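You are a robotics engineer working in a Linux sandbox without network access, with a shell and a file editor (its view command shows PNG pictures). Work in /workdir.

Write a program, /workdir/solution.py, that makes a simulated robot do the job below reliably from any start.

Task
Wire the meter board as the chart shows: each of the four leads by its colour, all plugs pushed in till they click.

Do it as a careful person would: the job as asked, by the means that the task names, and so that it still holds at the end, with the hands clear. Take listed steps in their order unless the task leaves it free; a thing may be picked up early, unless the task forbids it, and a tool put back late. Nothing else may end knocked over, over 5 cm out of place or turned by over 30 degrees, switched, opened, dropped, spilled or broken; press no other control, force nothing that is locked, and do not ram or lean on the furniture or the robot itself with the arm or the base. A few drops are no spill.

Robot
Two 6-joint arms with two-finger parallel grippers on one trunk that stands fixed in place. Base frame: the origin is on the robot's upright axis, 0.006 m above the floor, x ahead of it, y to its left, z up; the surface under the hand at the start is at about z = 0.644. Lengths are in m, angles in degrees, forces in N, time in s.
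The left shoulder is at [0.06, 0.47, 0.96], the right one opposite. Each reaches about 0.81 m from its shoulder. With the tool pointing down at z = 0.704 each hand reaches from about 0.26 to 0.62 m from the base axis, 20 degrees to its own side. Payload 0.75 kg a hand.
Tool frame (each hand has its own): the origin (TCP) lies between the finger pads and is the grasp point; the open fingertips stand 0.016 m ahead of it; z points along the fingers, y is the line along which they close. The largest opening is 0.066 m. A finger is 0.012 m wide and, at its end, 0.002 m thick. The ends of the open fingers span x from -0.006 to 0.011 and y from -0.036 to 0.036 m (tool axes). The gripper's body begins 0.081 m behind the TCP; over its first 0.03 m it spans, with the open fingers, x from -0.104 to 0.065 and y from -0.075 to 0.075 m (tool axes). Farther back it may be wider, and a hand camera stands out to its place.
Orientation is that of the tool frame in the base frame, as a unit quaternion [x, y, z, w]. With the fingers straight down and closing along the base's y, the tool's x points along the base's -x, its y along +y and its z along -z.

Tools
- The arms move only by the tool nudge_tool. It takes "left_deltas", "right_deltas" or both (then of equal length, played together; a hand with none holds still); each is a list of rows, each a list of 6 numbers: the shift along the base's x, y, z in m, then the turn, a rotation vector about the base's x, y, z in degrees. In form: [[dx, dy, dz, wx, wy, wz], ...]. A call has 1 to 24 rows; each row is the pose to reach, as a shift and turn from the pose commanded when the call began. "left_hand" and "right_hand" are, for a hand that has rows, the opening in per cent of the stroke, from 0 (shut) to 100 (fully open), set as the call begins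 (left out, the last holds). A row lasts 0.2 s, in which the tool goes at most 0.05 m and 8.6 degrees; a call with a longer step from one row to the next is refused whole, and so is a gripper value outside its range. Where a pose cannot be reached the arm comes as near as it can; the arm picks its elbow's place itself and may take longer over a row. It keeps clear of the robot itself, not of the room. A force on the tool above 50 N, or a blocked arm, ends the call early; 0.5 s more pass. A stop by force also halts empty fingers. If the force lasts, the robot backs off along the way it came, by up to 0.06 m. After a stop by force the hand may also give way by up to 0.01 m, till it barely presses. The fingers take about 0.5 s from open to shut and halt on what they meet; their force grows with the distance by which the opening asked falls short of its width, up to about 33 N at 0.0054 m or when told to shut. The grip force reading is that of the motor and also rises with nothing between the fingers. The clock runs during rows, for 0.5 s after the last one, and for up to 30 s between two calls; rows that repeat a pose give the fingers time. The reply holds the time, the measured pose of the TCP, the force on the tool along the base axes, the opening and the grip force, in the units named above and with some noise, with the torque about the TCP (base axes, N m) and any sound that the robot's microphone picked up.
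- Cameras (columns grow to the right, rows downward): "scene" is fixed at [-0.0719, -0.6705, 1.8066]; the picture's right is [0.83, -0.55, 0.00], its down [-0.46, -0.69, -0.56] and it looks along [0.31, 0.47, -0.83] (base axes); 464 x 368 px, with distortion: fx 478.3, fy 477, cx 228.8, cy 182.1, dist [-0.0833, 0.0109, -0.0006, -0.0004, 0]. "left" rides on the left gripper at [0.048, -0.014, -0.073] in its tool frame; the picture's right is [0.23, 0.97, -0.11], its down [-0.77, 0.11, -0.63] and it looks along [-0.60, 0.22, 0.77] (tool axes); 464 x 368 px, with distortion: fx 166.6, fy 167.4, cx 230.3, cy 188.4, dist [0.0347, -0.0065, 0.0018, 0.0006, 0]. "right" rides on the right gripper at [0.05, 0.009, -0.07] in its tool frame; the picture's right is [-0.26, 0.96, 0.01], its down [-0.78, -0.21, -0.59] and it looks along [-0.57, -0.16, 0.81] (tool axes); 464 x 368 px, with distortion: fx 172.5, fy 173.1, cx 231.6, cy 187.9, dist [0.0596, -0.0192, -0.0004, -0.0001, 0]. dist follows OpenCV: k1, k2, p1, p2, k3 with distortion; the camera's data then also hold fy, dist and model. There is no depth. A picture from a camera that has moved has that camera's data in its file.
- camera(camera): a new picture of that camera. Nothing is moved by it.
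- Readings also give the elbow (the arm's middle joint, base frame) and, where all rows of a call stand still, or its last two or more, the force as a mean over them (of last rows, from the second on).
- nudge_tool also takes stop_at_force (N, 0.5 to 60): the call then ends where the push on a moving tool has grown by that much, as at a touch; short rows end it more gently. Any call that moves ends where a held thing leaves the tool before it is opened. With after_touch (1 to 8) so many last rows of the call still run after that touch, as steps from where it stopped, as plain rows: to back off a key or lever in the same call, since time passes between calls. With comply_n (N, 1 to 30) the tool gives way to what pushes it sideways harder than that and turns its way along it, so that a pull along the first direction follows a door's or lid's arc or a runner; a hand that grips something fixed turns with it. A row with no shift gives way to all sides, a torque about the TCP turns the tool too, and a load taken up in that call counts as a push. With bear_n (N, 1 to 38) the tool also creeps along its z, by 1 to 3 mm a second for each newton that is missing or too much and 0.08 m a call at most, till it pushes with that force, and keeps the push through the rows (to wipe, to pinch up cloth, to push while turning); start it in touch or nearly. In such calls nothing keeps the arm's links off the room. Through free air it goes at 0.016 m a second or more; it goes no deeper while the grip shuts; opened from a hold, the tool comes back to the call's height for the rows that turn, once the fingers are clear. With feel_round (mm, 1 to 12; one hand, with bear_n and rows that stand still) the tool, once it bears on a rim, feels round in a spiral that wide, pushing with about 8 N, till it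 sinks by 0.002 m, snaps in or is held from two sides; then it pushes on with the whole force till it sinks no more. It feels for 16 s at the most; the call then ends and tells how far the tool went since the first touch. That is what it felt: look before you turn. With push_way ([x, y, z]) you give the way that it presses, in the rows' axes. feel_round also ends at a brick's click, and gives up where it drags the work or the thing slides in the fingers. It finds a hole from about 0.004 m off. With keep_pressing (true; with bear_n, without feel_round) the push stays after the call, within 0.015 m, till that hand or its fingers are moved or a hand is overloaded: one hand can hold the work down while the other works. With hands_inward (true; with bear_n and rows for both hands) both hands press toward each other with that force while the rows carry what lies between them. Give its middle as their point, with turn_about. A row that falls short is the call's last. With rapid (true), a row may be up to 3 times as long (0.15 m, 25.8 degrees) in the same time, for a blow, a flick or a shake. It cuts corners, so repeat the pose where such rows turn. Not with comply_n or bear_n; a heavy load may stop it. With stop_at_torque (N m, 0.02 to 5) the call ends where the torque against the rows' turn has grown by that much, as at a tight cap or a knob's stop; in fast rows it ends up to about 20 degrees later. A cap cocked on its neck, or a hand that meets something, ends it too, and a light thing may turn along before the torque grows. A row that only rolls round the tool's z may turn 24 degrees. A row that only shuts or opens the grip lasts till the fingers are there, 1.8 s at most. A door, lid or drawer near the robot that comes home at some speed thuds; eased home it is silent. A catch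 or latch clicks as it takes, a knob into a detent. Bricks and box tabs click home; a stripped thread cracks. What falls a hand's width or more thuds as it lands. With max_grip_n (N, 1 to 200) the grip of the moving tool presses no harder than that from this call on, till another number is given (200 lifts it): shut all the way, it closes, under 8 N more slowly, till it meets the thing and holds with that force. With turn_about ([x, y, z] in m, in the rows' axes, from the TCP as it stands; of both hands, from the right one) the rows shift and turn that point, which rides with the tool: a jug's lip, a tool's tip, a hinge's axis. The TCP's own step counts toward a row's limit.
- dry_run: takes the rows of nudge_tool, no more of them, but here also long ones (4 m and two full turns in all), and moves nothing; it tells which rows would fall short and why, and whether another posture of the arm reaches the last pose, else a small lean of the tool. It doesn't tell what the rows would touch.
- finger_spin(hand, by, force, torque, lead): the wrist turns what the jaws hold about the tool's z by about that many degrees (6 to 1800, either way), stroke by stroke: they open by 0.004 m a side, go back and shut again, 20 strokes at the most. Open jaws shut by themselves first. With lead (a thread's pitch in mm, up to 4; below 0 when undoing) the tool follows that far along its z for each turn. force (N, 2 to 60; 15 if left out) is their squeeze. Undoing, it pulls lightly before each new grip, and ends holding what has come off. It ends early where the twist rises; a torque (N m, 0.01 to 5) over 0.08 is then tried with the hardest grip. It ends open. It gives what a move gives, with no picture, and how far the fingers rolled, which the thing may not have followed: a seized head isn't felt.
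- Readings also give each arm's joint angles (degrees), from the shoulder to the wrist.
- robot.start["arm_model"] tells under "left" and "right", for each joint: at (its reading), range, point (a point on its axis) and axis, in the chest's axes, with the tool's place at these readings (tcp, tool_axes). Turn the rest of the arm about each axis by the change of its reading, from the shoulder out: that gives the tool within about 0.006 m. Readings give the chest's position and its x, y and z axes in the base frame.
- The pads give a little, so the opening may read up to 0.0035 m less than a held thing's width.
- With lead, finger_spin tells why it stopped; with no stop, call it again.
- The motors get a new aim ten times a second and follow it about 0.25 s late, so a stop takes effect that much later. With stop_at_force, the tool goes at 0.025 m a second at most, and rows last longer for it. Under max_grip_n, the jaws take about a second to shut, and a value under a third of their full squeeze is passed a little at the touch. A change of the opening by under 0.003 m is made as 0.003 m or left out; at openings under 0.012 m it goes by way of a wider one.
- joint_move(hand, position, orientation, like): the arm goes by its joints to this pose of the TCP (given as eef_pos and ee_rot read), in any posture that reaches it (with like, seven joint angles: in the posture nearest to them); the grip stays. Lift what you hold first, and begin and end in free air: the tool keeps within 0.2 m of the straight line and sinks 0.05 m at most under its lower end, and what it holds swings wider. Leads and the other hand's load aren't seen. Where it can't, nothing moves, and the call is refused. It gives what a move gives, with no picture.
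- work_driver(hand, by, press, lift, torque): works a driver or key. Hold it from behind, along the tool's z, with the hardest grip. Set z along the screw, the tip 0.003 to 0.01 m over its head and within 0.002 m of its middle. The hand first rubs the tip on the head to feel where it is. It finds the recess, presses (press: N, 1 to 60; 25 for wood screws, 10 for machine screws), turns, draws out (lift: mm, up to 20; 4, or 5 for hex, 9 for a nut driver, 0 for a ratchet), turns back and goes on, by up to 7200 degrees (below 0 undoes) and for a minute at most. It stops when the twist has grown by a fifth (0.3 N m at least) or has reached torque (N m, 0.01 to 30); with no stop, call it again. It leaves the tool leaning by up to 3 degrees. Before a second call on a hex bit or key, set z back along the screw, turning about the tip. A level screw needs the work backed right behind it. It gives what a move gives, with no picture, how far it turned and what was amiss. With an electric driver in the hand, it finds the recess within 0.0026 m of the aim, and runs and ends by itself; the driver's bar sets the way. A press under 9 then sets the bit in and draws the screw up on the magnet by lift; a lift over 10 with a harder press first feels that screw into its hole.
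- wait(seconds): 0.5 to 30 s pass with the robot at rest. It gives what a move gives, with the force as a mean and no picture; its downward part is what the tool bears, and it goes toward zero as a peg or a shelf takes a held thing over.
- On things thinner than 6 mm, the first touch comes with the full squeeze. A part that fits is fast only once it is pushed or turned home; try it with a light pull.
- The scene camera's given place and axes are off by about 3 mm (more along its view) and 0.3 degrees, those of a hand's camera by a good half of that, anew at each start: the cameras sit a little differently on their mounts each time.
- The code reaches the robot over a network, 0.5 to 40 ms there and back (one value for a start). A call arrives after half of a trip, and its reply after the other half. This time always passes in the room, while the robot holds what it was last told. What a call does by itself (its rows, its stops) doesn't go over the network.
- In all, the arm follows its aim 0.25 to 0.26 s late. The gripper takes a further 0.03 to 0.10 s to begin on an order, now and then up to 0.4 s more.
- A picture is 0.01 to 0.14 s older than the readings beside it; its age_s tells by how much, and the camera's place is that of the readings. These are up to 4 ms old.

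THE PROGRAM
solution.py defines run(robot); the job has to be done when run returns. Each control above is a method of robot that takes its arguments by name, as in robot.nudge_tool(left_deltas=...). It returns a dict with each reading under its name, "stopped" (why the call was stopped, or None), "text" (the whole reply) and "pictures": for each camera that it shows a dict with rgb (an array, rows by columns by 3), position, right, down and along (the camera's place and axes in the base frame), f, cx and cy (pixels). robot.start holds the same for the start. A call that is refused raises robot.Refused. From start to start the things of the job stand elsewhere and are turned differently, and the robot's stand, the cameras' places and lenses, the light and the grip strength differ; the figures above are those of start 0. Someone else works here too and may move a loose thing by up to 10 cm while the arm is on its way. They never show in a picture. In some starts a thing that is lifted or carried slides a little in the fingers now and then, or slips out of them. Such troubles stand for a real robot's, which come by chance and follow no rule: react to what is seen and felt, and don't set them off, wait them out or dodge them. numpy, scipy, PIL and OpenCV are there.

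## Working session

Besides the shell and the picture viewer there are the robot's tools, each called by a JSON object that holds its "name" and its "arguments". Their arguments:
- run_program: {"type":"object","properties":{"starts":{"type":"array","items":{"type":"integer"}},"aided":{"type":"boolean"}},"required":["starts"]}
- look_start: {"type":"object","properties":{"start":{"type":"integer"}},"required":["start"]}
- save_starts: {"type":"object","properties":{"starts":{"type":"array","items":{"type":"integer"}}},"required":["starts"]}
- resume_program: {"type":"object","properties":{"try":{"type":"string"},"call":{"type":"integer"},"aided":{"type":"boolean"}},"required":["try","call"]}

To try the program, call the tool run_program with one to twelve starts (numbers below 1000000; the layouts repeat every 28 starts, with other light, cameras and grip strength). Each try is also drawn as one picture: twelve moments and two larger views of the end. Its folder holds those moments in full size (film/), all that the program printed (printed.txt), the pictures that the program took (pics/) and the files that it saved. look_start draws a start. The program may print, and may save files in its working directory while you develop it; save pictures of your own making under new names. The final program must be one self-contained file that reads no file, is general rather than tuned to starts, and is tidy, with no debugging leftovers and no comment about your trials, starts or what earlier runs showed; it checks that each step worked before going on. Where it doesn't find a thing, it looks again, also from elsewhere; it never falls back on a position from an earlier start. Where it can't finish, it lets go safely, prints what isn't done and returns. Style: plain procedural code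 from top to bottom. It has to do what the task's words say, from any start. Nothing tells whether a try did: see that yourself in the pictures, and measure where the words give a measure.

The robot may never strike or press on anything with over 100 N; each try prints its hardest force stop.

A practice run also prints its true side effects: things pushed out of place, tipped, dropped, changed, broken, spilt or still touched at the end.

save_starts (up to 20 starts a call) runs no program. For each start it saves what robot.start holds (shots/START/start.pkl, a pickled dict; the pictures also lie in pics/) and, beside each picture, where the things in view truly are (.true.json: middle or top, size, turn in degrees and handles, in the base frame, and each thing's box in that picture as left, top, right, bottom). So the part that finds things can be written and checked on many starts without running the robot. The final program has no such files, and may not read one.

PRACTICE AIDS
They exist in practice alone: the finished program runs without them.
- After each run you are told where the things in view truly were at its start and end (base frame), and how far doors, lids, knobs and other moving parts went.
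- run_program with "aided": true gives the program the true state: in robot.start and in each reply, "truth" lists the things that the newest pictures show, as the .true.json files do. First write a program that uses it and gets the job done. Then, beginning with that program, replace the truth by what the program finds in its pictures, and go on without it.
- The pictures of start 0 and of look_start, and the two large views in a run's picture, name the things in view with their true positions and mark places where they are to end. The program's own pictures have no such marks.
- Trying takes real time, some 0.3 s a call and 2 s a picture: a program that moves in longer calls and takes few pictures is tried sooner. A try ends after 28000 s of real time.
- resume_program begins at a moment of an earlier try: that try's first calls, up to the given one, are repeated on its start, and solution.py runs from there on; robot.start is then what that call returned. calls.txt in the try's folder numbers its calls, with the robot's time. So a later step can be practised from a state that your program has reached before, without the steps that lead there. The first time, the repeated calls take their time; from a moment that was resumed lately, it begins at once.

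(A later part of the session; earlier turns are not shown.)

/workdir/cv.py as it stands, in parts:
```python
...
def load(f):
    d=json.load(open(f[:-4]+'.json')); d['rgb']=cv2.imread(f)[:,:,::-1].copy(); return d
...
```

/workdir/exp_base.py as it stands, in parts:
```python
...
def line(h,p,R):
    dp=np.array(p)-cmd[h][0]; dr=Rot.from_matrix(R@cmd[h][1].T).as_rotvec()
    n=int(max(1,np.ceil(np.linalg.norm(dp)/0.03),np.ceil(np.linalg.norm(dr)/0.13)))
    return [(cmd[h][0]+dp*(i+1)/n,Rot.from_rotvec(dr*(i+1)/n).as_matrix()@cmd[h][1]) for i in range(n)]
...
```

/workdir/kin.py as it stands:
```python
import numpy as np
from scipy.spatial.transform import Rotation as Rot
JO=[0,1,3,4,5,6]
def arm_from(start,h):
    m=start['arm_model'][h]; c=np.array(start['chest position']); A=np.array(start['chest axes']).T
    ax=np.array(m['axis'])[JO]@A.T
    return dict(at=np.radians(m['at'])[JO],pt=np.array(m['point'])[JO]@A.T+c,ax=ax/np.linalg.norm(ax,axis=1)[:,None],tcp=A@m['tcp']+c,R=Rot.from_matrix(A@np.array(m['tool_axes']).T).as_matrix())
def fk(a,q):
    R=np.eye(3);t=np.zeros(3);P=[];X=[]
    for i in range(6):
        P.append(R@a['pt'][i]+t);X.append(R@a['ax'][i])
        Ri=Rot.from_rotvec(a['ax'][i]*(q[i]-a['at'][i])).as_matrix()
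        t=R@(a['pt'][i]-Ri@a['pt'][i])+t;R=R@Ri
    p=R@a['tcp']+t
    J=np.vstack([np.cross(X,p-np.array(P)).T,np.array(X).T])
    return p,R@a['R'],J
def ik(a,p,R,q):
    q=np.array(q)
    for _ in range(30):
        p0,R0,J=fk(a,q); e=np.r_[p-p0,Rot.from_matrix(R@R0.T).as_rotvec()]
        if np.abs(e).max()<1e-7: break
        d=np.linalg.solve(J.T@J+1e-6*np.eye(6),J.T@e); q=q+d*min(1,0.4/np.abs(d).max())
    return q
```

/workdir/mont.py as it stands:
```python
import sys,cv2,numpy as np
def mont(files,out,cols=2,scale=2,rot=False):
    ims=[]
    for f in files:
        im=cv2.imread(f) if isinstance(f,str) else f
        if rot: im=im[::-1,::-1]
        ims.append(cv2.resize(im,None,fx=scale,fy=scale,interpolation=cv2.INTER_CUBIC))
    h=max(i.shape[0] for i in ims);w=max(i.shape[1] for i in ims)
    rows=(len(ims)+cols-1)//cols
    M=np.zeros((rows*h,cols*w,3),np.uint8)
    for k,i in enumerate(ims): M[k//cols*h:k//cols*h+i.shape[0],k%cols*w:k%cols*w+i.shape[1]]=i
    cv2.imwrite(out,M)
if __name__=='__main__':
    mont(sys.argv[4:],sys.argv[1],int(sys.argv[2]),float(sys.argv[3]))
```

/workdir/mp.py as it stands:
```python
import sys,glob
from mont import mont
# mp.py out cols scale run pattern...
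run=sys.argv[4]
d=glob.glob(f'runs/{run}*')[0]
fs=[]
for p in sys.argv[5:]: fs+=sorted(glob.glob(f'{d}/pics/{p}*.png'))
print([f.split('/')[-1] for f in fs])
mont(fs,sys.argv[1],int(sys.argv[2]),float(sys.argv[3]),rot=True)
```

```bash
cd /workdir; cut -c1-500 runs/006_start0/printed.txt | sed "s/, 'truth.*//" | cut -c1-420; python3 -c "import matplotlib" ; cat > plot.py <<'E'
import numpy as np,cv2
COL=[(200,0,0),(0,0,220),(0,150,0),(0,140,200),(160,0,160),(120,120,0),(0,0,0)]
def plot(series,title='',w=420,h=260,lines=True):
    im=np.full((h,w,3),255,np.uint8);A=np.vstack([np.c_[x,y] for x,y in series]);lo=A.min(0);hi=A.max(0);d=hi-lo+1e-9
    f=lambda P:np.int32(np.c_[40+(P[:,0]-lo[0])/d[0]*(w-50),h-20-(P[:,1]-lo[1])/d[1]*(h-40)])
    for k in range(2):
        st=10**np.floor(np.log10(d[k]/3));st*=1 if d[k]/st<7 else 2 if d[k]/st<14 else 5
        for t in np.arange(np.ceil(lo[k]/st),hi[k]/st)*st:
            P=f(np.array([[t,lo[1]],[t,hi[1]]] if k==0 else [[lo[0],t],[hi[0],t]]));cv2.line(im,P[0],P[1],(220,220,220));cv2.putText(im,'%g'%round(t,6),(P[0][0]-10,h-5) if k==0 else (0,P[0][1]+4),0,.38,(0,0,0))
    for i,(x,y) in enumerate(series):
        P=f(np.c_[x,y])
        if lines: cv2.polylines(im,[P],False,COL[i%7],1,cv2.LINE_AA)
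        for p in P: cv2.circle(im,p,2,COL[i%7],-1)
    cv2.putText(im,title,(50,14),0,.45,(0,0,0));return im
E
python3 - <<'E'
import pickle,numpy as np
from kin import *
from plot import plot
from mont import mont
np.set_printoptions(precision=2,suppress=True,linewidth=200)
ims=[]
for s in (0,1):
    L=pickle.load(open(f'runs/006_start{s}/log.pkl','rb'));S=L[0][1];D={}
    for e in L:
        if e[0]!='go': continue
        _,h,p,R,r,tag=e;a=arm_from(S,h)
        qj=np.radians(r[h+'_joint angles'])[JO]
        qm=ik(a,np.array(r[h+'_eef_pos']),Rot.from_quat(r[h+'_ee_rot']).as_matrix(),qj);qc=ik(a,p,R,qj)
        D.setdefault(tag,[]).append(np.r_[np.degrees(qc),np.degrees(qm),(r[h+'_eef_pos']-p)*1000])
    D={k:np.array(v) for k,v in D.items()}
    print(D['creep'][:,12:])
    for k in('pre','dith8','dith16'):
        E=np.c_[D[k][:,6:12]-D[k][:,:6],D[k][:,12:]];print(k,E.mean(0),E.std(0))
    for j in range(6):
        d=D['ramp%d'%j];ims.append(plot([(d[:,j],d[:,6+j]-d[:,j])],'j%d err vs cmd'%j,w=320,h=240))
mont(ims,'v/a.png',6,1)
E
```

```text
{'stopped': None, 'text': 'left hand would fall short: row 2 (row 2: the arm is stretched; short by 0.222 m and 0.0 degrees; no clear posture reaches the last pose from here)', 'left hand would fall short': 'row 2 (row 2: the arm is stretched; short by 0.222 m and 0.0 degrees; no clear posture reaches the last pose from here)'
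{'stopped': None, 'text': "left hand would fall short: row 1 (row 1: the arm would meet the robot's body; short by 0.098 m and 12.0 degrees; no clear posture reaches the last pose from here; it does with the tool turned by [0.0, 30.0, 0.0] degrees about the base axes)", 'left hand would fall short': "row 1 (row 1: the arm would meet the robot's body; short by 0.098 m and 12.0 degrees; no clear posture reaches the las
{'stopped': None, 'text': 'every row is in reach', 'every row is in reach': ''
[[-1.1  3.   5.8]
 [-1.1  3.   5.8]
 [-1.1  3.   5.8]
 [-1.1  3.   5.8]]
pre [-0.06 -0.41  1.37  0.02 -0.62 -0.15 -4.14  4.26 -2.17] [0.21 1.13 0.58 0.23 0.38 0.37 2.11 2.44 8.1 ]
dith8 [-0.08 -0.01  1.18  0.05 -0.54 -0.15 -4.36  4.66 -4.77] [0.08 0.26 0.14 0.17 0.11 0.2  0.95 1.01 2.09]
dith16 [-0.04 -0.07  1.23  0.12 -0.54 -0.22 -4.76  4.35 -4.62] [0.09 0.18 0.1  0.25 0.09 0.24 0.72 0.79 1.47]
[[-3.5  4.6  0.5]
 [-3.5  4.6  0.5]
 [-3.5  4.6  0.5]
 [-3.5  4.6  0.5]]
pre [-0.06 -0.06  0.95  0.08 -0.4  -0.16 -2.61  2.83 -4.21] [0.2  1.15 0.72 0.15 0.36 0.3  1.39 2.29 7.11]
dith8 [-0.03  0.48  0.8   0.08 -0.34 -0.2  -2.92  2.76 -7.98] [0.06 0.19 0.1  0.11 0.14 0.12 0.44 0.38 1.58]
dith16 [-0.05  0.35  0.87  0.11 -0.32 -0.18 -2.95  2.94 -7.31] [0.04 0.17 0.09 0.11 0.08 0.11 0.52 0.51 1.3 ]Traceback (most recent call last):
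  File "<string>", line 1, in <module>
    import matplotlib
ModuleNotFoundError: No module named 'matplotlib'
```

View /workdir/v/a.png

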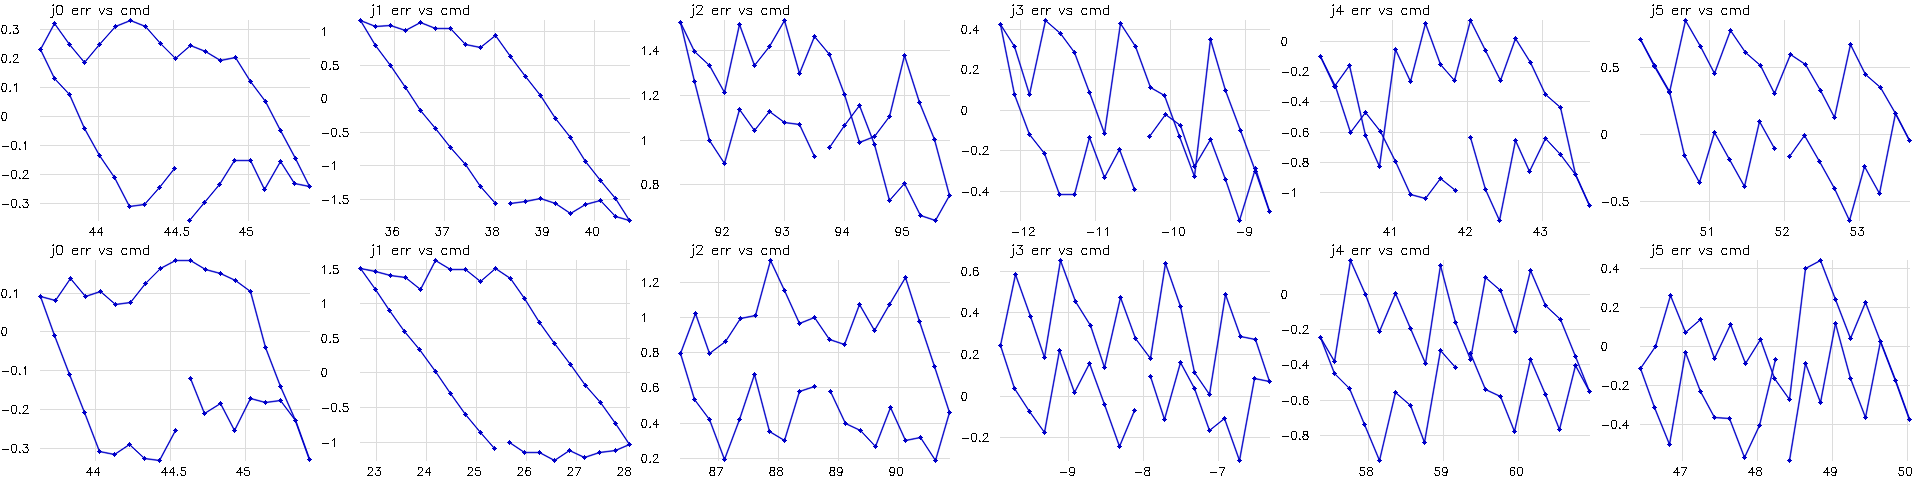

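```bash
cd /workdir; cat > exp_ctl.py <<'E'
def tool_rot(yaw,pitch,roll=0):
    return (Rot.from_euler('z',yaw,degrees=True)*Rot.from_euler('x',roll,degrees=True)*Rot.from_euler('y',-pitch,degrees=True)*Rot.from_quat([0,1,0,0])).as_matrix()
import pickle
np.set_printoptions(precision=2,suppress=True,linewidth=200)
LOG=[];OUT=open('out.txt','w')
def P(*a): print(*a,file=OUT,flush=True)
BAND=np.radians([0.22,1.3,0.3,0.25,0.3,0.3])
def setup(robot,S=None):
    global RB,ARM
    RB=robot;S=S or robot.start;ARM={h:arm_from(S,h) for h in ('left','right')}
    for h,a in ARM.items():
        a['cp']=np.array(S[h+'_eef_pos']);a['cR']=Rot.from_quat(S[h+'_ee_rot']).as_matrix()
        a['bias']=np.radians([0,0,1,0,-0.5,0]);a['edge']=np.array([a['bias']-BAND,a['bias']+BAND])
    note(robot.start)
    for a in ARM.values(): a['qc']=a['q'].copy()
    LOG.append(('start',robot.start))
def note(r):
    for h,a in ARM.items():
        a['q']=ik(a,np.array(r[h+'_eef_pos']),Rot.from_quat(r[h+'_ee_rot']).as_matrix(),np.radians(r[h+'_joint angles'])[JO]);a['r']=r
def truepose(h,q):
    p,R,J=fk(ARM[h],q);t=TH[h]
    dq=t[:6]+np.array([0,J[2,1]*t[15],J[2,2]*t[16],J[2,3]*t[18],J[2,4]*t[17],0]);x=J@dq+np.r_[t[12:15],0,0,0]
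    return p+x[:3],Rot.from_rotvec(x[3:]).as_matrix()@R
def solve(h,p,R,q):
    for _ in range(40):
        p0,R0=truepose(h,q);e=np.r_[p-p0,Rot.from_matrix(R@R0.T).as_rotvec()]
        if abs(e).max()<1e-6: break
        d=np.linalg.solve(fk(ARM[h],q)[2],e);q=q+d*min(1,.3/abs(d).max())
    return q
def send(h,qs,**kw):
    a=ARM[h];ps=[fk(a,q)[:2] for q in qs]
    rows=[list(map(float,np.r_[p-a['cp'],Rot.from_matrix(R@a['cR'].T).as_rotvec(degrees=True)])) for p,R in ps]
    r=RB.nudge_tool(**{h+'_deltas':rows},**kw);note(r)
    a['cp'],a['cR']=ps[-1];a['qc']=qs[-1]
    LOG.append(('go',h,qs,r))
    extra=[l for l in r['text'].split('\n') if not l.startswith(('left_','right_','chest','time_s','left joints','right joints'))]
    if extra: P('   >>',extra)
    if r['stopped']: a['qc']=a['q'].copy();a['cp'],a['cR']=fk(a,a['q'])[:2]
    return r
def go(h,p,R,**kw):
    a=ARM[h];p0,R0=truepose(h,a['q']);dp=np.array(p)-p0;dr=Rot.from_matrix(R@R0.T).as_rotvec()
    n=int(max(1,np.ceil(np.linalg.norm(dp)/0.025),np.ceil(np.linalg.norm(dr)/0.1)));q=a['q'];qs=[];off=a['q']-a['qc']
    for i in range(1,n+1):
        q2=solve(h,p0+dp*i/n,Rot.from_rotvec(dr*i/n).as_matrix()@R0,q)
        off=np.where(q2-q>1e-3,a['edge'][0],np.where(q2-q<-1e-3,a['edge'][1],off));q=q2;qs.append(q-off)
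    return send(h,qs,**kw)
def fine(h,p,R,tol=0.0005,n=6):
    a=ARM[h];qt=solve(h,np.array(p),R,a['q']);run=np.radians([0.8,3.2,1.2,1.0,1.0,1.0])*[1,1,-1,1,1,1];qc=qt-np.where(run>0,a['edge'][0],a['edge'][1]);errs=[]
    for i in range(n):
        send(h,[qc-run,qc-run,qc])
        e=truepose(h,a['q'])[0]-p;errs.append(np.round(e*1000,1))
        if i==0:
            P('   ',np.degrees(a['q']-qt))
            qc[3:]=a['q'][3:]-a['edge'].mean(0)[3:];run[3:]=0
        if np.linalg.norm(e)<tol: break
        qc=qc.copy();qc[:3]-=np.linalg.solve(fk(a,a['q'])[2][:3,:3],e)
    P('fine',*errs)
def pic(c):
    r=RB.camera(camera=c); LOG.append(('pic',c,r,{h:ARM[h]['q'] for h in ARM})); return r
def show(h,tag,name=None):
    a=ARM[h];r=a['r'];p,R=truepose(h,a['q']);T=[t for t in pic(h).get('truth',[]) if 'plug' in t['name'] and np.linalg.norm(t['centre']-p)<0.03]
    P(tag,np.round(p*1000,1),'F',r[h+'_ft_force'],'w',r[h+'_gripper_width'],r[h+'_grip_force'],[(t['centre'],t['yaw']+90,t['tilt'],t['foot_top_z']) for t in T])
def run(robot):
    try: main(robot)
    finally: pickle.dump(LOG,open('log.pkl','wb'))
E
python3 - <<'E' > th0.py
import pickle,numpy as np
th=pickle.load(open('/workdir/v/sfm2_0.pkl','rb'))[2]['th'].reshape(2,-1)
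print("TH={'left':np.array(%s),'right':np.array(%s)}"%(np.round(th[0],6).tolist(),np.round(th[1],6).tolist()))
E
cat kin.py exp_ctl.py th0.py > solution.py; cat >> solution.py <<'E'
def main(robot):
    setup(robot);z=0.644;up=np.array([0,0,1.])
    go('right',[0.36,-0.1,z+0.2],tool_rot(40,0))
    h='left';g=np.array([0.401,0.229,z+0.018]);R=tool_rot(23,20)
    go(h,g+up*0.05,R,left_hand=50);fine(h,g+up*0.02,R);show(h,'above')
    go(h,g,R);show(h,'down')
    send(h,[ARM[h]['qc']]*3,left_hand=0);show(h,'closed')
    go(h,g+up*0.04,R);show(h,'lift')
    n=np.array([1,-0.029,0]);s=np.array([0.4818,0.2065,0.677+0.0115]);R=tool_rot(-1.7,20)
    go(h,s-n*0.05,R);fine(h,s-n*0.035,R);show(h,'pre')
    go('right',[0.40,0.08,z+0.08],tool_rot(60,30));pic('right');pic('scene')
    a=ARM[h]
    p0=a['cp'].copy()
    for k in range(1,16):
        send(h,[ik(a,p0+n*0.003*k,a['cR'],a['qc'])]);show(h,'push%d'%k)
        if k%5==0: pic('right')
        if a['r']['stopped'] or 'click' in a['r']['text']: break
    pic('right')
E
```

```text
(no output)
```

{"name": "run_program", "arguments": {"starts": [0], "aided": true}}

```text
start 0: the program ran to its end; ended at 37 s after 60 calls; force stops 1, the hardest at 50 N; side effects: mb yellow lead b is still touched; picture: runs/007_start0/film.png
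truly, at the start (base frame, m): yellow patch lead middle [0.288, 0.21, 0.647]; yellow network plug middle [0.357, 0.258, 0.651], turned -87.0 degrees; yellow network plug middle [0.402, 0.228, 0.651], turned -67.0 degrees; blue patch lead middle [0.309, 0.04, 0.647]; blue network plug middle [0.385, 0.108, 0.651], turned -67.0 degrees; blue network plug middle [0.405, 0.06, 0.651], turned -83.0 degrees; red patch lead middle [0.29, -0.009, 0.649]; red power plug middle [0.395, -0.033, 0.65], turned -150.0 degrees; red power plug middle [0.342, -0.083, 0.65], turned -106.0 degrees; purple patch lead middle [0.29, -0.354, 0.647]; purple usb plug middle [0.341, -0.238, 0.649], turned -32.0 degrees; purple small usb plug middle [0.386, -0.359, 0.65], turned -47.0 degrees; wiring chart middle [0.703, -0.194, 0.766], turned -94.0 degrees
truly, at the end (base frame, m): yellow patch lead middle [0.337, 0.217, 0.649]; yellow network plug middle [0.393, 0.305, 0.651], turned -63.0 degrees; yellow network plug middle [0.459, 0.197, 0.658], turned -92.0 degrees; blue patch lead middle [0.309, 0.04, 0.647]; blue network plug middle [0.385, 0.108, 0.651], turned -67.0 degrees; blue network plug middle [0.405, 0.06, 0.651], turned -83.0 degrees; red patch lead middle [0.29, -0.009, 0.649]; purple patch lead middle [0.29, -0.354, 0.647]; purple usb plug middle [0.341, -0.238, 0.649], turned -32.0 degrees; purple small usb plug middle [0.386, -0.359, 0.65], turned -47.0 degrees; wiring chart middle [0.703, -0.194, 0.766], turned -94.0 degrees
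```

```bash
cd /workdir; cat runs/007_start0/out.txt;  ls runs/007_start0/pics/*.png | xargs -n1 basename | tr '\n' ' '
```

```text
    [ 0.37 -0.59  0.66 -1.79  0.4   2.11]
fine [-0.8  1.   3.4] [3.8 1.4 1.2] [-0.3  1.5  0.4] [-1.8 -0.2 -1. ] [-0.1 -1.2  0.6] [ 1.3  0.2 -1.3]
above [402.3 229.2 680.7] F [-3.5, 3.2, 3.4] w 0.0329 0.1 [([0.402, 0.228, 0.651], 23.0, 90, [0.644, 0.657])]
down [398.3 230.4 662.4] F [-3.5, 2.5, 5.1] w 0.0329 0.0 [([0.402, 0.228, 0.651], 23.0, 90, [0.644, 0.657])]
closed [398.7 230.1 662. ] F [-4.2, 3.3, 6.1] w 0.0136 32.9 [([0.401, 0.229, 0.651], 25.0, 90, [0.644, 0.657])]
lift [402.5 228.1 705.1] F [3.0, -3.5, -6.0] w 0.0136 32.4 [([0.405, 0.227, 0.694], 23.0, 91, [0.688, 0.701])]
    [ 0.01 -0.35  0.64 -1.   -0.43  1.03]
fine [-1.2  0.9  1. ] [ 2.2 -0.6  0.6] [1.2 0.4 1.1] [-0.6  1.7 -0.5] [-0.6 -1.1 -0.1] [ 0.2 -0.8 -2.2]
pre [447.  206.7 686.3] F [-3.6, 4.0, 4.3] w 0.0136 32.9 [([0.45, 0.204, 0.675], -2.0, 90, [0.669, 0.682])]
push1 [448.3 204.4 686.2] F [-5.0, 4.2, 3.8] w 0.0136 32.7 [([0.451, 0.202, 0.675], -2.0, 90, [0.669, 0.682])]
push2 [450.7 203.4 687. ] F [-5.7, 3.4, 3.1] w 0.0136 33.0 [([0.453, 0.201, 0.676], -2.0, 90, [0.669, 0.683])]
push3 [453.9 203.  687. ] F [-4.8, 3.8, 4.0] w 0.0136 32.9 [([0.457, 0.201, 0.676], -2.0, 90, [0.669, 0.683])]
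push4 [456.9 202.9 686.9] F [-5.8, 4.7, 3.8] w 0.0136 32.9 [([0.46, 0.201, 0.676], -2.0, 90, [0.669, 0.683])]
push5 [457.1 202.8 686.8] F [-11.6, 4.5, 7.4] w 0.0136 32.7 [([0.46, 0.201, 0.676], -2.0, 90, [0.669, 0.683])]
push6 [457.1 202.6 686.7] F [-18.9, 7.0, 11.3] w 0.0136 33.5 [([0.46, 0.201, 0.676], -2.0, 90, [0.669, 0.683])]
push7 [457.  201.9 683.9] F [-19.8, 5.0, 8.5] w 0.0136 32.7 [([0.46, 0.2, 0.673], -2.0, 90, [0.666, 0.68])]
push8 [457.1 201.5 682.4] F [-23.5, 6.8, 10.3] w 0.0136 33.3 [([0.46, 0.199, 0.672], -2.0, 89, [0.665, 0.679])]
push9 [457.4 200.6 681. ] F [-26.7, 6.9, 11.4] w 0.0136 32.9 [([0.46, 0.199, 0.67], -2.0, 89, [0.663, 0.677])]
push10 [457.3 200.6 676.9] F [-28.5, 7.0, 9.1] w 0.0136 32.7 [([0.46, 0.199, 0.666], -2.0, 89, [0.659, 0.673])]
push11 [457.6 200.2 675.5] F [-32.1, 7.5, 9.6] w 0.0136 33.4 [([0.46, 0.199, 0.665], -2.0, 89, [0.658, 0.672])]
push12 [457.6 200.  674.2] F [-34.3, 7.4, 11.5] w 0.0136 32.8 [([0.46, 0.198, 0.664], -2.0, 88, [0.656, 0.671])]
push13 [457.4 199.6 672.2] F [-39.5, 9.1, 13.4] w 0.0136 32.2 [([0.46, 0.198, 0.662], -2.0, 88, [0.654, 0.669])]
push14 [457.7 199.4 670.8] F [-41.6, 10.3, 12.4] w 0.0136 32.5 [([0.46, 0.198, 0.66], -2.0, 88, [0.653, 0.668])]
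   >> ['stops so far: 1, the hardest at 50 N', 'stopped in row 1 (left hand): the force on the tool passed its limit at 50 N (the readings are from after the stop); the commanded pose is now the measured one']
push15 [457.4 198.7 669.2] F [1.7, -2.2, -0.7] w 0.0136 32.8 [([0.459, 0.197, 0.658], -2.0, 87, [0.65, 0.666])]
000_left.png 000_right.png 000_scene.png 011_left.png 013_left.png 015_left.png 017_left.png 027_left.png 029_right.png 030_scene.png 032_left.png 034_left.png 036_left.png 038_left.png 040_left.png 041_right.png 043_left.png 046_left.png 048_left.png 050_left.png 052_left.png 053_right.png 055_left.png 057_left.png 059_left.png 062_left.png 064_left.png 065_right.png 066_right.png 
```

```bash
cd /workdir; python3 mp.py v/a.png 3 1.35 007 013 015 027 038 041 030; python3 - <<'E'
import pickle,numpy as np
from kin import *
np.set_printoptions(precision=2,suppress=True,linewidth=200)
L=pickle.load(open('runs/007_start0/log.pkl','rb'));S=L[0][1]
for e in [e for e in L if e[0]=='go'][-16:]:
    _,h,qs,r=e;a=arm_from(S,h)
    qm=ik(a,np.array(r[h+'_eef_pos']),Rot.from_quat(r[h+'_ee_rot']).as_matrix(),qs[-1]);J=fk(a,qm)[2]
    print(np.degrees(qm),np.degrees(qm-qs[-1]),J.T@np.r_[r[h+'_ft_force'],r[h+'_ft_torque']],r[h+'_ft_torque'])
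E
```

```text
['013_left.png', '015_left.png', '027_left.png', '038_left.png', '041_right.png', '030_scene.png']
[57.91 61.54 61.21  2.26 29.12 -4.27] [-0.57 -0.75  2.    1.8  -0.53 -2.17] [ 0.18  0.23  1.92 -0.06  1.37 -0.05] [-0.2, 0.05, 0.03]
[ 37.1   45.12 102.69 -32.95  20.38  71.55] [ 0.06 -1.35  1.82 -1.67 -1.02  1.52] [-0.38 -0.03  2.04  0.12  0.98  0.  ] [-0.07, -0.01, -0.02]
[ 36.93  45.2  102.2  -32.05  20.45  70.39] [ 0.12 -1.52  1.98 -1.36 -1.23  1.21] [ 0.15  0.2   2.1   0.17  0.8  -0.01] [-0.15, -0.08, -0.06]
[ 36.7   45.45 101.6  -31.65  20.53  69.75] [ 0.13 -1.52  2.03 -1.54 -1.43  1.41] [-0.2  -0.42  1.63  0.04  0.72 -0.05] [-0.18, -0.13, -0.11]
[ 36.48  45.73 100.95 -31.05  20.78  68.92] [ 0.14 -1.49  2.04 -1.51 -1.45  1.41] [-0.32  0.05  2.27  0.1   0.97 -0.04] [-0.2, -0.09, -0.11]
[ 36.51  45.83 100.62 -30.37  21.27  68.11] [ 0.39 -1.65  2.37 -1.39 -1.26  1.41] [ 1.2  -0.46  3.44  0.4   1.3  -0.02] [-0.22, -0.13, -0.09]
[ 36.56  45.94 100.24 -29.49  21.88  67.37] [ 0.67 -1.8   2.66 -1.06 -0.94  1.47] [ 2.04 -0.39  5.72  0.71  2.22  0.01] [-0.27, -0.22, -0.08]
[ 36.57  46.45  99.76 -28.7   22.01  66.66] [ 0.9  -1.57  2.86 -0.81 -1.12  1.53] [3.07 0.9  6.19 0.89 2.11 0.01] [-0.22, -0.19, -0.06]
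[ 36.64  46.79  99.32 -28.28  22.43  66.28] [ 1.19 -1.49  3.1  -0.91 -1.    1.92] [3.24 1.19 7.58 1.12 2.73 0.08] [-0.28, -0.15, -0.01]
[ 36.64  47.12  98.82 -27.28  22.71  65.22] [ 1.41 -1.43  3.28 -0.43 -1.03  1.61] [4.08 1.39 8.45 1.25 3.03 0.03] [-0.27, -0.21, -0.05]
[ 36.66  47.88  98.11 -26.65  23.17  64.5 ] [ 1.65 -0.95  3.27 -0.31 -0.88  1.64] [4.48 3.02 9.66 1.48 3.34 0.07] [-0.31, -0.16, -0.02]
[ 36.65  48.22  97.62 -25.86  23.57  63.72] [ 1.84 -0.9   3.48 -0.01 -0.81  1.58] [ 5.23  3.73 10.96  1.71  3.82  0.06] [-0.34, -0.13, -0.04]
[ 36.64  48.49  97.2  -25.09  23.96  62.96] [ 2.04 -0.91  3.77  0.29 -0.74  1.53] [ 5.83  3.29 11.25  1.85  3.99  0.09] [-0.38, -0.18, -0.02]
[ 36.71  48.91  96.7  -24.57  24.42  62.51] [ 2.32 -0.78  3.98  0.33 -0.61  1.79] [ 6.45  3.95 13.16  2.16  4.84  0.13] [-0.38, -0.16, 0.03]
[ 36.71  49.27  96.14 -23.92  24.96  61.73] [ 2.53 -0.71  4.15  0.53 -0.41  1.7 ] [ 6.58  5.17 14.42  2.26  5.34  0.08] [-0.4, -0.14, -0.03]
[ 36.8   49.65  95.57 -23.13  25.59  61.05] [ 2.83 -0.63  4.3   0.86 -0.12  1.68] [ 0.37 -0.25 -0.83  0.05 -0.33  0.03] [0.13, 0.15, 0.07]
```

View /workdir/v/a.png

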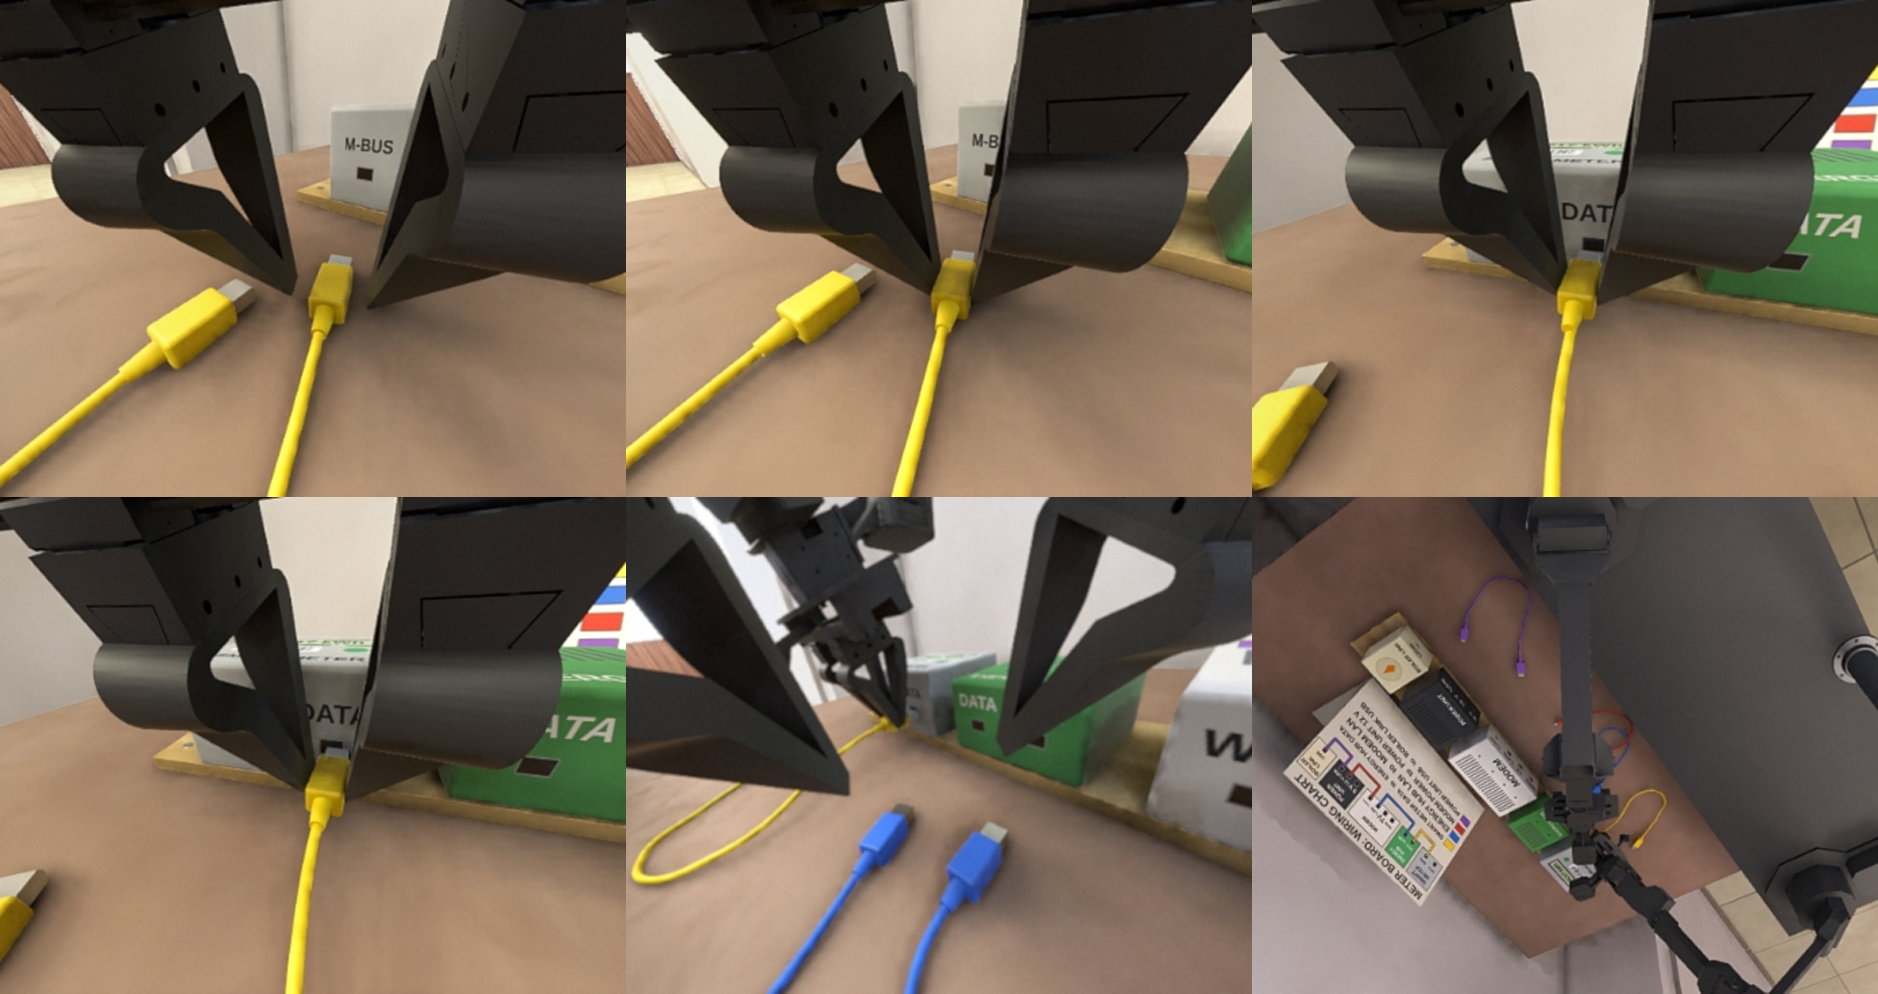

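```bash
cd /workdir; cat >> exp_ctl.py <<'E'
STIFF=np.array([150,330,330,60,240,60.])
def sync(h,p,R):
    a=ARM[h];q=solve(h,np.array(p),R,a['q']);p,R=fk(a,q)[:2]
    r=RB.joint_move(hand=h,position=list(map(float,p)),orientation=list(map(float,Rot.from_matrix(R).as_quat())),like=list(map(float,np.insert(np.degrees(q),2,0))));note(r)
    a['cp'],a['cR'],a['qc']=p,R,q;LOG.append(('go',h,[q],r));P('sync',np.degrees(a['q']-q),r['time_s'])
def learn(h):
    a=ARM[h];q=a['qc'].copy();run=np.radians([1.5,3.5,-2.5,2,2,2]);E=[]
    for s in(1,-1,1,-1):
        send(h,[q-s*run*k for k in(.5,1,1,.6,.3,.15,0)]);E.append(a['q']-q)
    E=np.array(E);A,B=E[::2].mean(0),E[1::2].mean(0);a['edge']=np.array([np.where(run>0,A,B),np.where(run>0,B,A)]);P('edges',np.degrees(E))
E
cat kin.py exp_ctl.py th0.py > solution.py; cat >> solution.py <<'E'
def main(robot):
    setup(robot);z=0.644;up=np.array([0,0,1.]);rng=np.random.default_rng(0)
    sync('left',[0.36,0.25,z+0.2],tool_rot(0,0));sync('right',[0.36,-0.25,z+0.2],tool_rot(0,0))
    n=np.array([1,-0.029,0]);t=np.cross(up,n)
    for h,name,near,sy,sz in(('left','yellow n',[0.402,0.228],0.2065,0.677),('right','red po',[0.342,-0.083],-0.140,0.678),('right','purple u',[0.341,-0.238],-0.302,0.678),('right','purple s',[0.386,-0.359],-0.3945,0.679)):
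        go(h,[near[0],near[1],z+0.15],tool_rot(0,0))
        T=min([t for t in pic(h)['truth'] if name in t['name']],key=lambda t:np.linalg.norm(np.subtract(t['centre'][:2],near)))
        R=tool_rot(T['yaw']+90,12);g=np.r_[T['centre'][:2],z+0.018]-R[:,2]*[1,1,0]*0.012;a=ARM[h]
        go(h,g+up*0.05,R,**{h+'_hand':50});learn(h);go(h,g+up*0.02,R);show(h,'above')
        go(h,g,R);show(h,'down')
        send(h,[a['qc']]*3,**{h+'_hand':0});show(h,'closed');dz=truepose(h,a['q'])[0][2]-z-T['size'][1]/2
        go(h,g+up*0.04,R);show(h,'lift')
        s=np.array([0.4758+0.029*sy,sy,sz+dz])-n*(T['size'][2]/2+0.002);R=tool_rot(-1.7,12)
        go(h,s-n*0.04+up*0.02,R);learn(h);go(h,s-n*0.012,R);show(h,'pre')
        ins=[]
        for k in range(50):
            o=rng.uniform(-0.003,0.003,2);o=t*o[0]+up*o[1]
            go(h,s-n*0.012+o,R);go(h,s-n*0.004+o,R);e0=(truepose(h,a['q'])[0]-s)*1000
            go(h,s+n*0.001+o,R);e1=(truepose(h,a['q'])[0]-s)*1000
            r=go(h,s+n*0.005+o,R);p=truepose(h,a['q'])[0];e=(p-s)*1000
            P('poke',name[:8].replace(' ','_'),*np.round(np.r_[o[1:]*1000,e0,e1,e,r[h+'_ft_force']],1));ins.append(e)
            if k%10==0: pic(h)
            go(h,p-n*0.012,R)
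        ins=np.array(ins);o=ins[ins[:,0].argmax()]*[0,1,1]/1000
        for k in range(6):
            go(h,s-n*0.012+o,R);go(h,s-n*0.004+o,R);go(h,s+n*0.005+o,R);p=truepose(h,a['q'])[0]
            if (p-s)[0]*1000>ins[:,0].max()-1.5: break
        for F in range(0,36,4):
            q=solve(h,truepose(h,a['q'])[0]+n*0.002,truepose(h,a['q'])[1],a['q'])
            r=send(h,[q-np.where(q>a['q'],*a['edge'])+fk(a,q)[2][:3].T@n*F/STIFF]);show(h,'push%d'%F)
            if r['stopped'] or 'click' in r['text']: P(r['text']);P([k for k in r]);break
        send(h,[a['q']-a['edge'].mean(0)]);send(h,[a['qc']]*2,**{h+'_hand':45});show(h,'open');p=truepose(h,a['q'])[0];go(h,p+up*0.04-n*0.01,R);show(h,'away')
        go(h,p+up*0.12-n*0.08,R)
E
```

```text
(no output)
```

{"name": "run_program", "arguments": {"starts": [0], "aided": true}}

```text
start 0: the program crashed; ended at 440 s after 599 calls; force stops 1, the hardest at 50 N; side effects: mb red lead b is still touched; picture: runs/008_start0/film.png
truly, at the start (base frame, m): yellow patch lead middle [0.288, 0.21, 0.647]; yellow network plug middle [0.357, 0.258, 0.651], turned -87.0 degrees; yellow network plug middle [0.402, 0.228, 0.651], turned -67.0 degrees; blue patch lead middle [0.309, 0.04, 0.647]; blue network plug middle [0.385, 0.108, 0.651], turned -67.0 degrees; blue network plug middle [0.405, 0.06, 0.651], turned -83.0 degrees; red patch lead middle [0.29, -0.009, 0.649]; red power plug middle [0.395, -0.033, 0.65], turned -150.0 degrees; red power plug middle [0.342, -0.083, 0.65], turned -106.0 degrees; purple patch lead middle [0.29, -0.354, 0.647]; purple usb plug middle [0.341, -0.238, 0.649], turned -32.0 degrees; purple small usb plug middle [0.386, -0.359, 0.65], turned -47.0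 degrees; wiring chart middle [0.703, -0.194, 0.766], turned -94.0 degrees
truly, at the end (base frame, m): yellow patch lead middle [0.356, 0.241, 0.656]; yellow network plug middle [0.427, 0.324, 0.651], turned -70.0 degrees; yellow network plug middle [0.471, 0.204, 0.68], turned -92.0 degrees; blue patch lead middle [0.309, 0.04, 0.648]; blue network plug middle [0.385, 0.108, 0.651], turned -67.0 degrees; blue network plug middle [0.405, 0.06, 0.651], turned -82.0 degrees; red patch lead middle [0.347, -0.102, 0.655]; red power plug middle [0.418, -0.037, 0.65], turned -105.0 degrees; red power plug middle [0.459, -0.143, 0.679], turned -91.0 degrees; purple patch lead middle [0.29, -0.354, 0.647]; purple usb plug middle [0.341, -0.238, 0.649], turned -32.0 degrees; purple small usb plug middle [0.386, -0.359, 0.65], turned -47.0 degrees; wiring chart middle [0.703, -0.194, 0.766], turned -94.0 degrees
Traceback (most recent call last):
  File "solution.py", line 87, in run
    try: main(robot)
         ~~~~^^^^^^^
  File "solution.py", line 131, in main
    send(h,[a['q']-a['edge'].mean(0)]);send(h,[a['qc']]*2,**{h+'_hand':45});show(h,'open');p=truepose(h,a['q'])[0];go(h,p+up*0.04-n*0.01,R);show(h,'away')
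    ~~~~^^^^^^^^^^^^^^^^^^^^^^^^^^^^^^
  File "solution.py", line 56, in send
    r=RB.nudge_tool(**{h+'_deltas':rows},**kw);note(r)
Refused: row 1 steps farther than a row can; nothing moved
```

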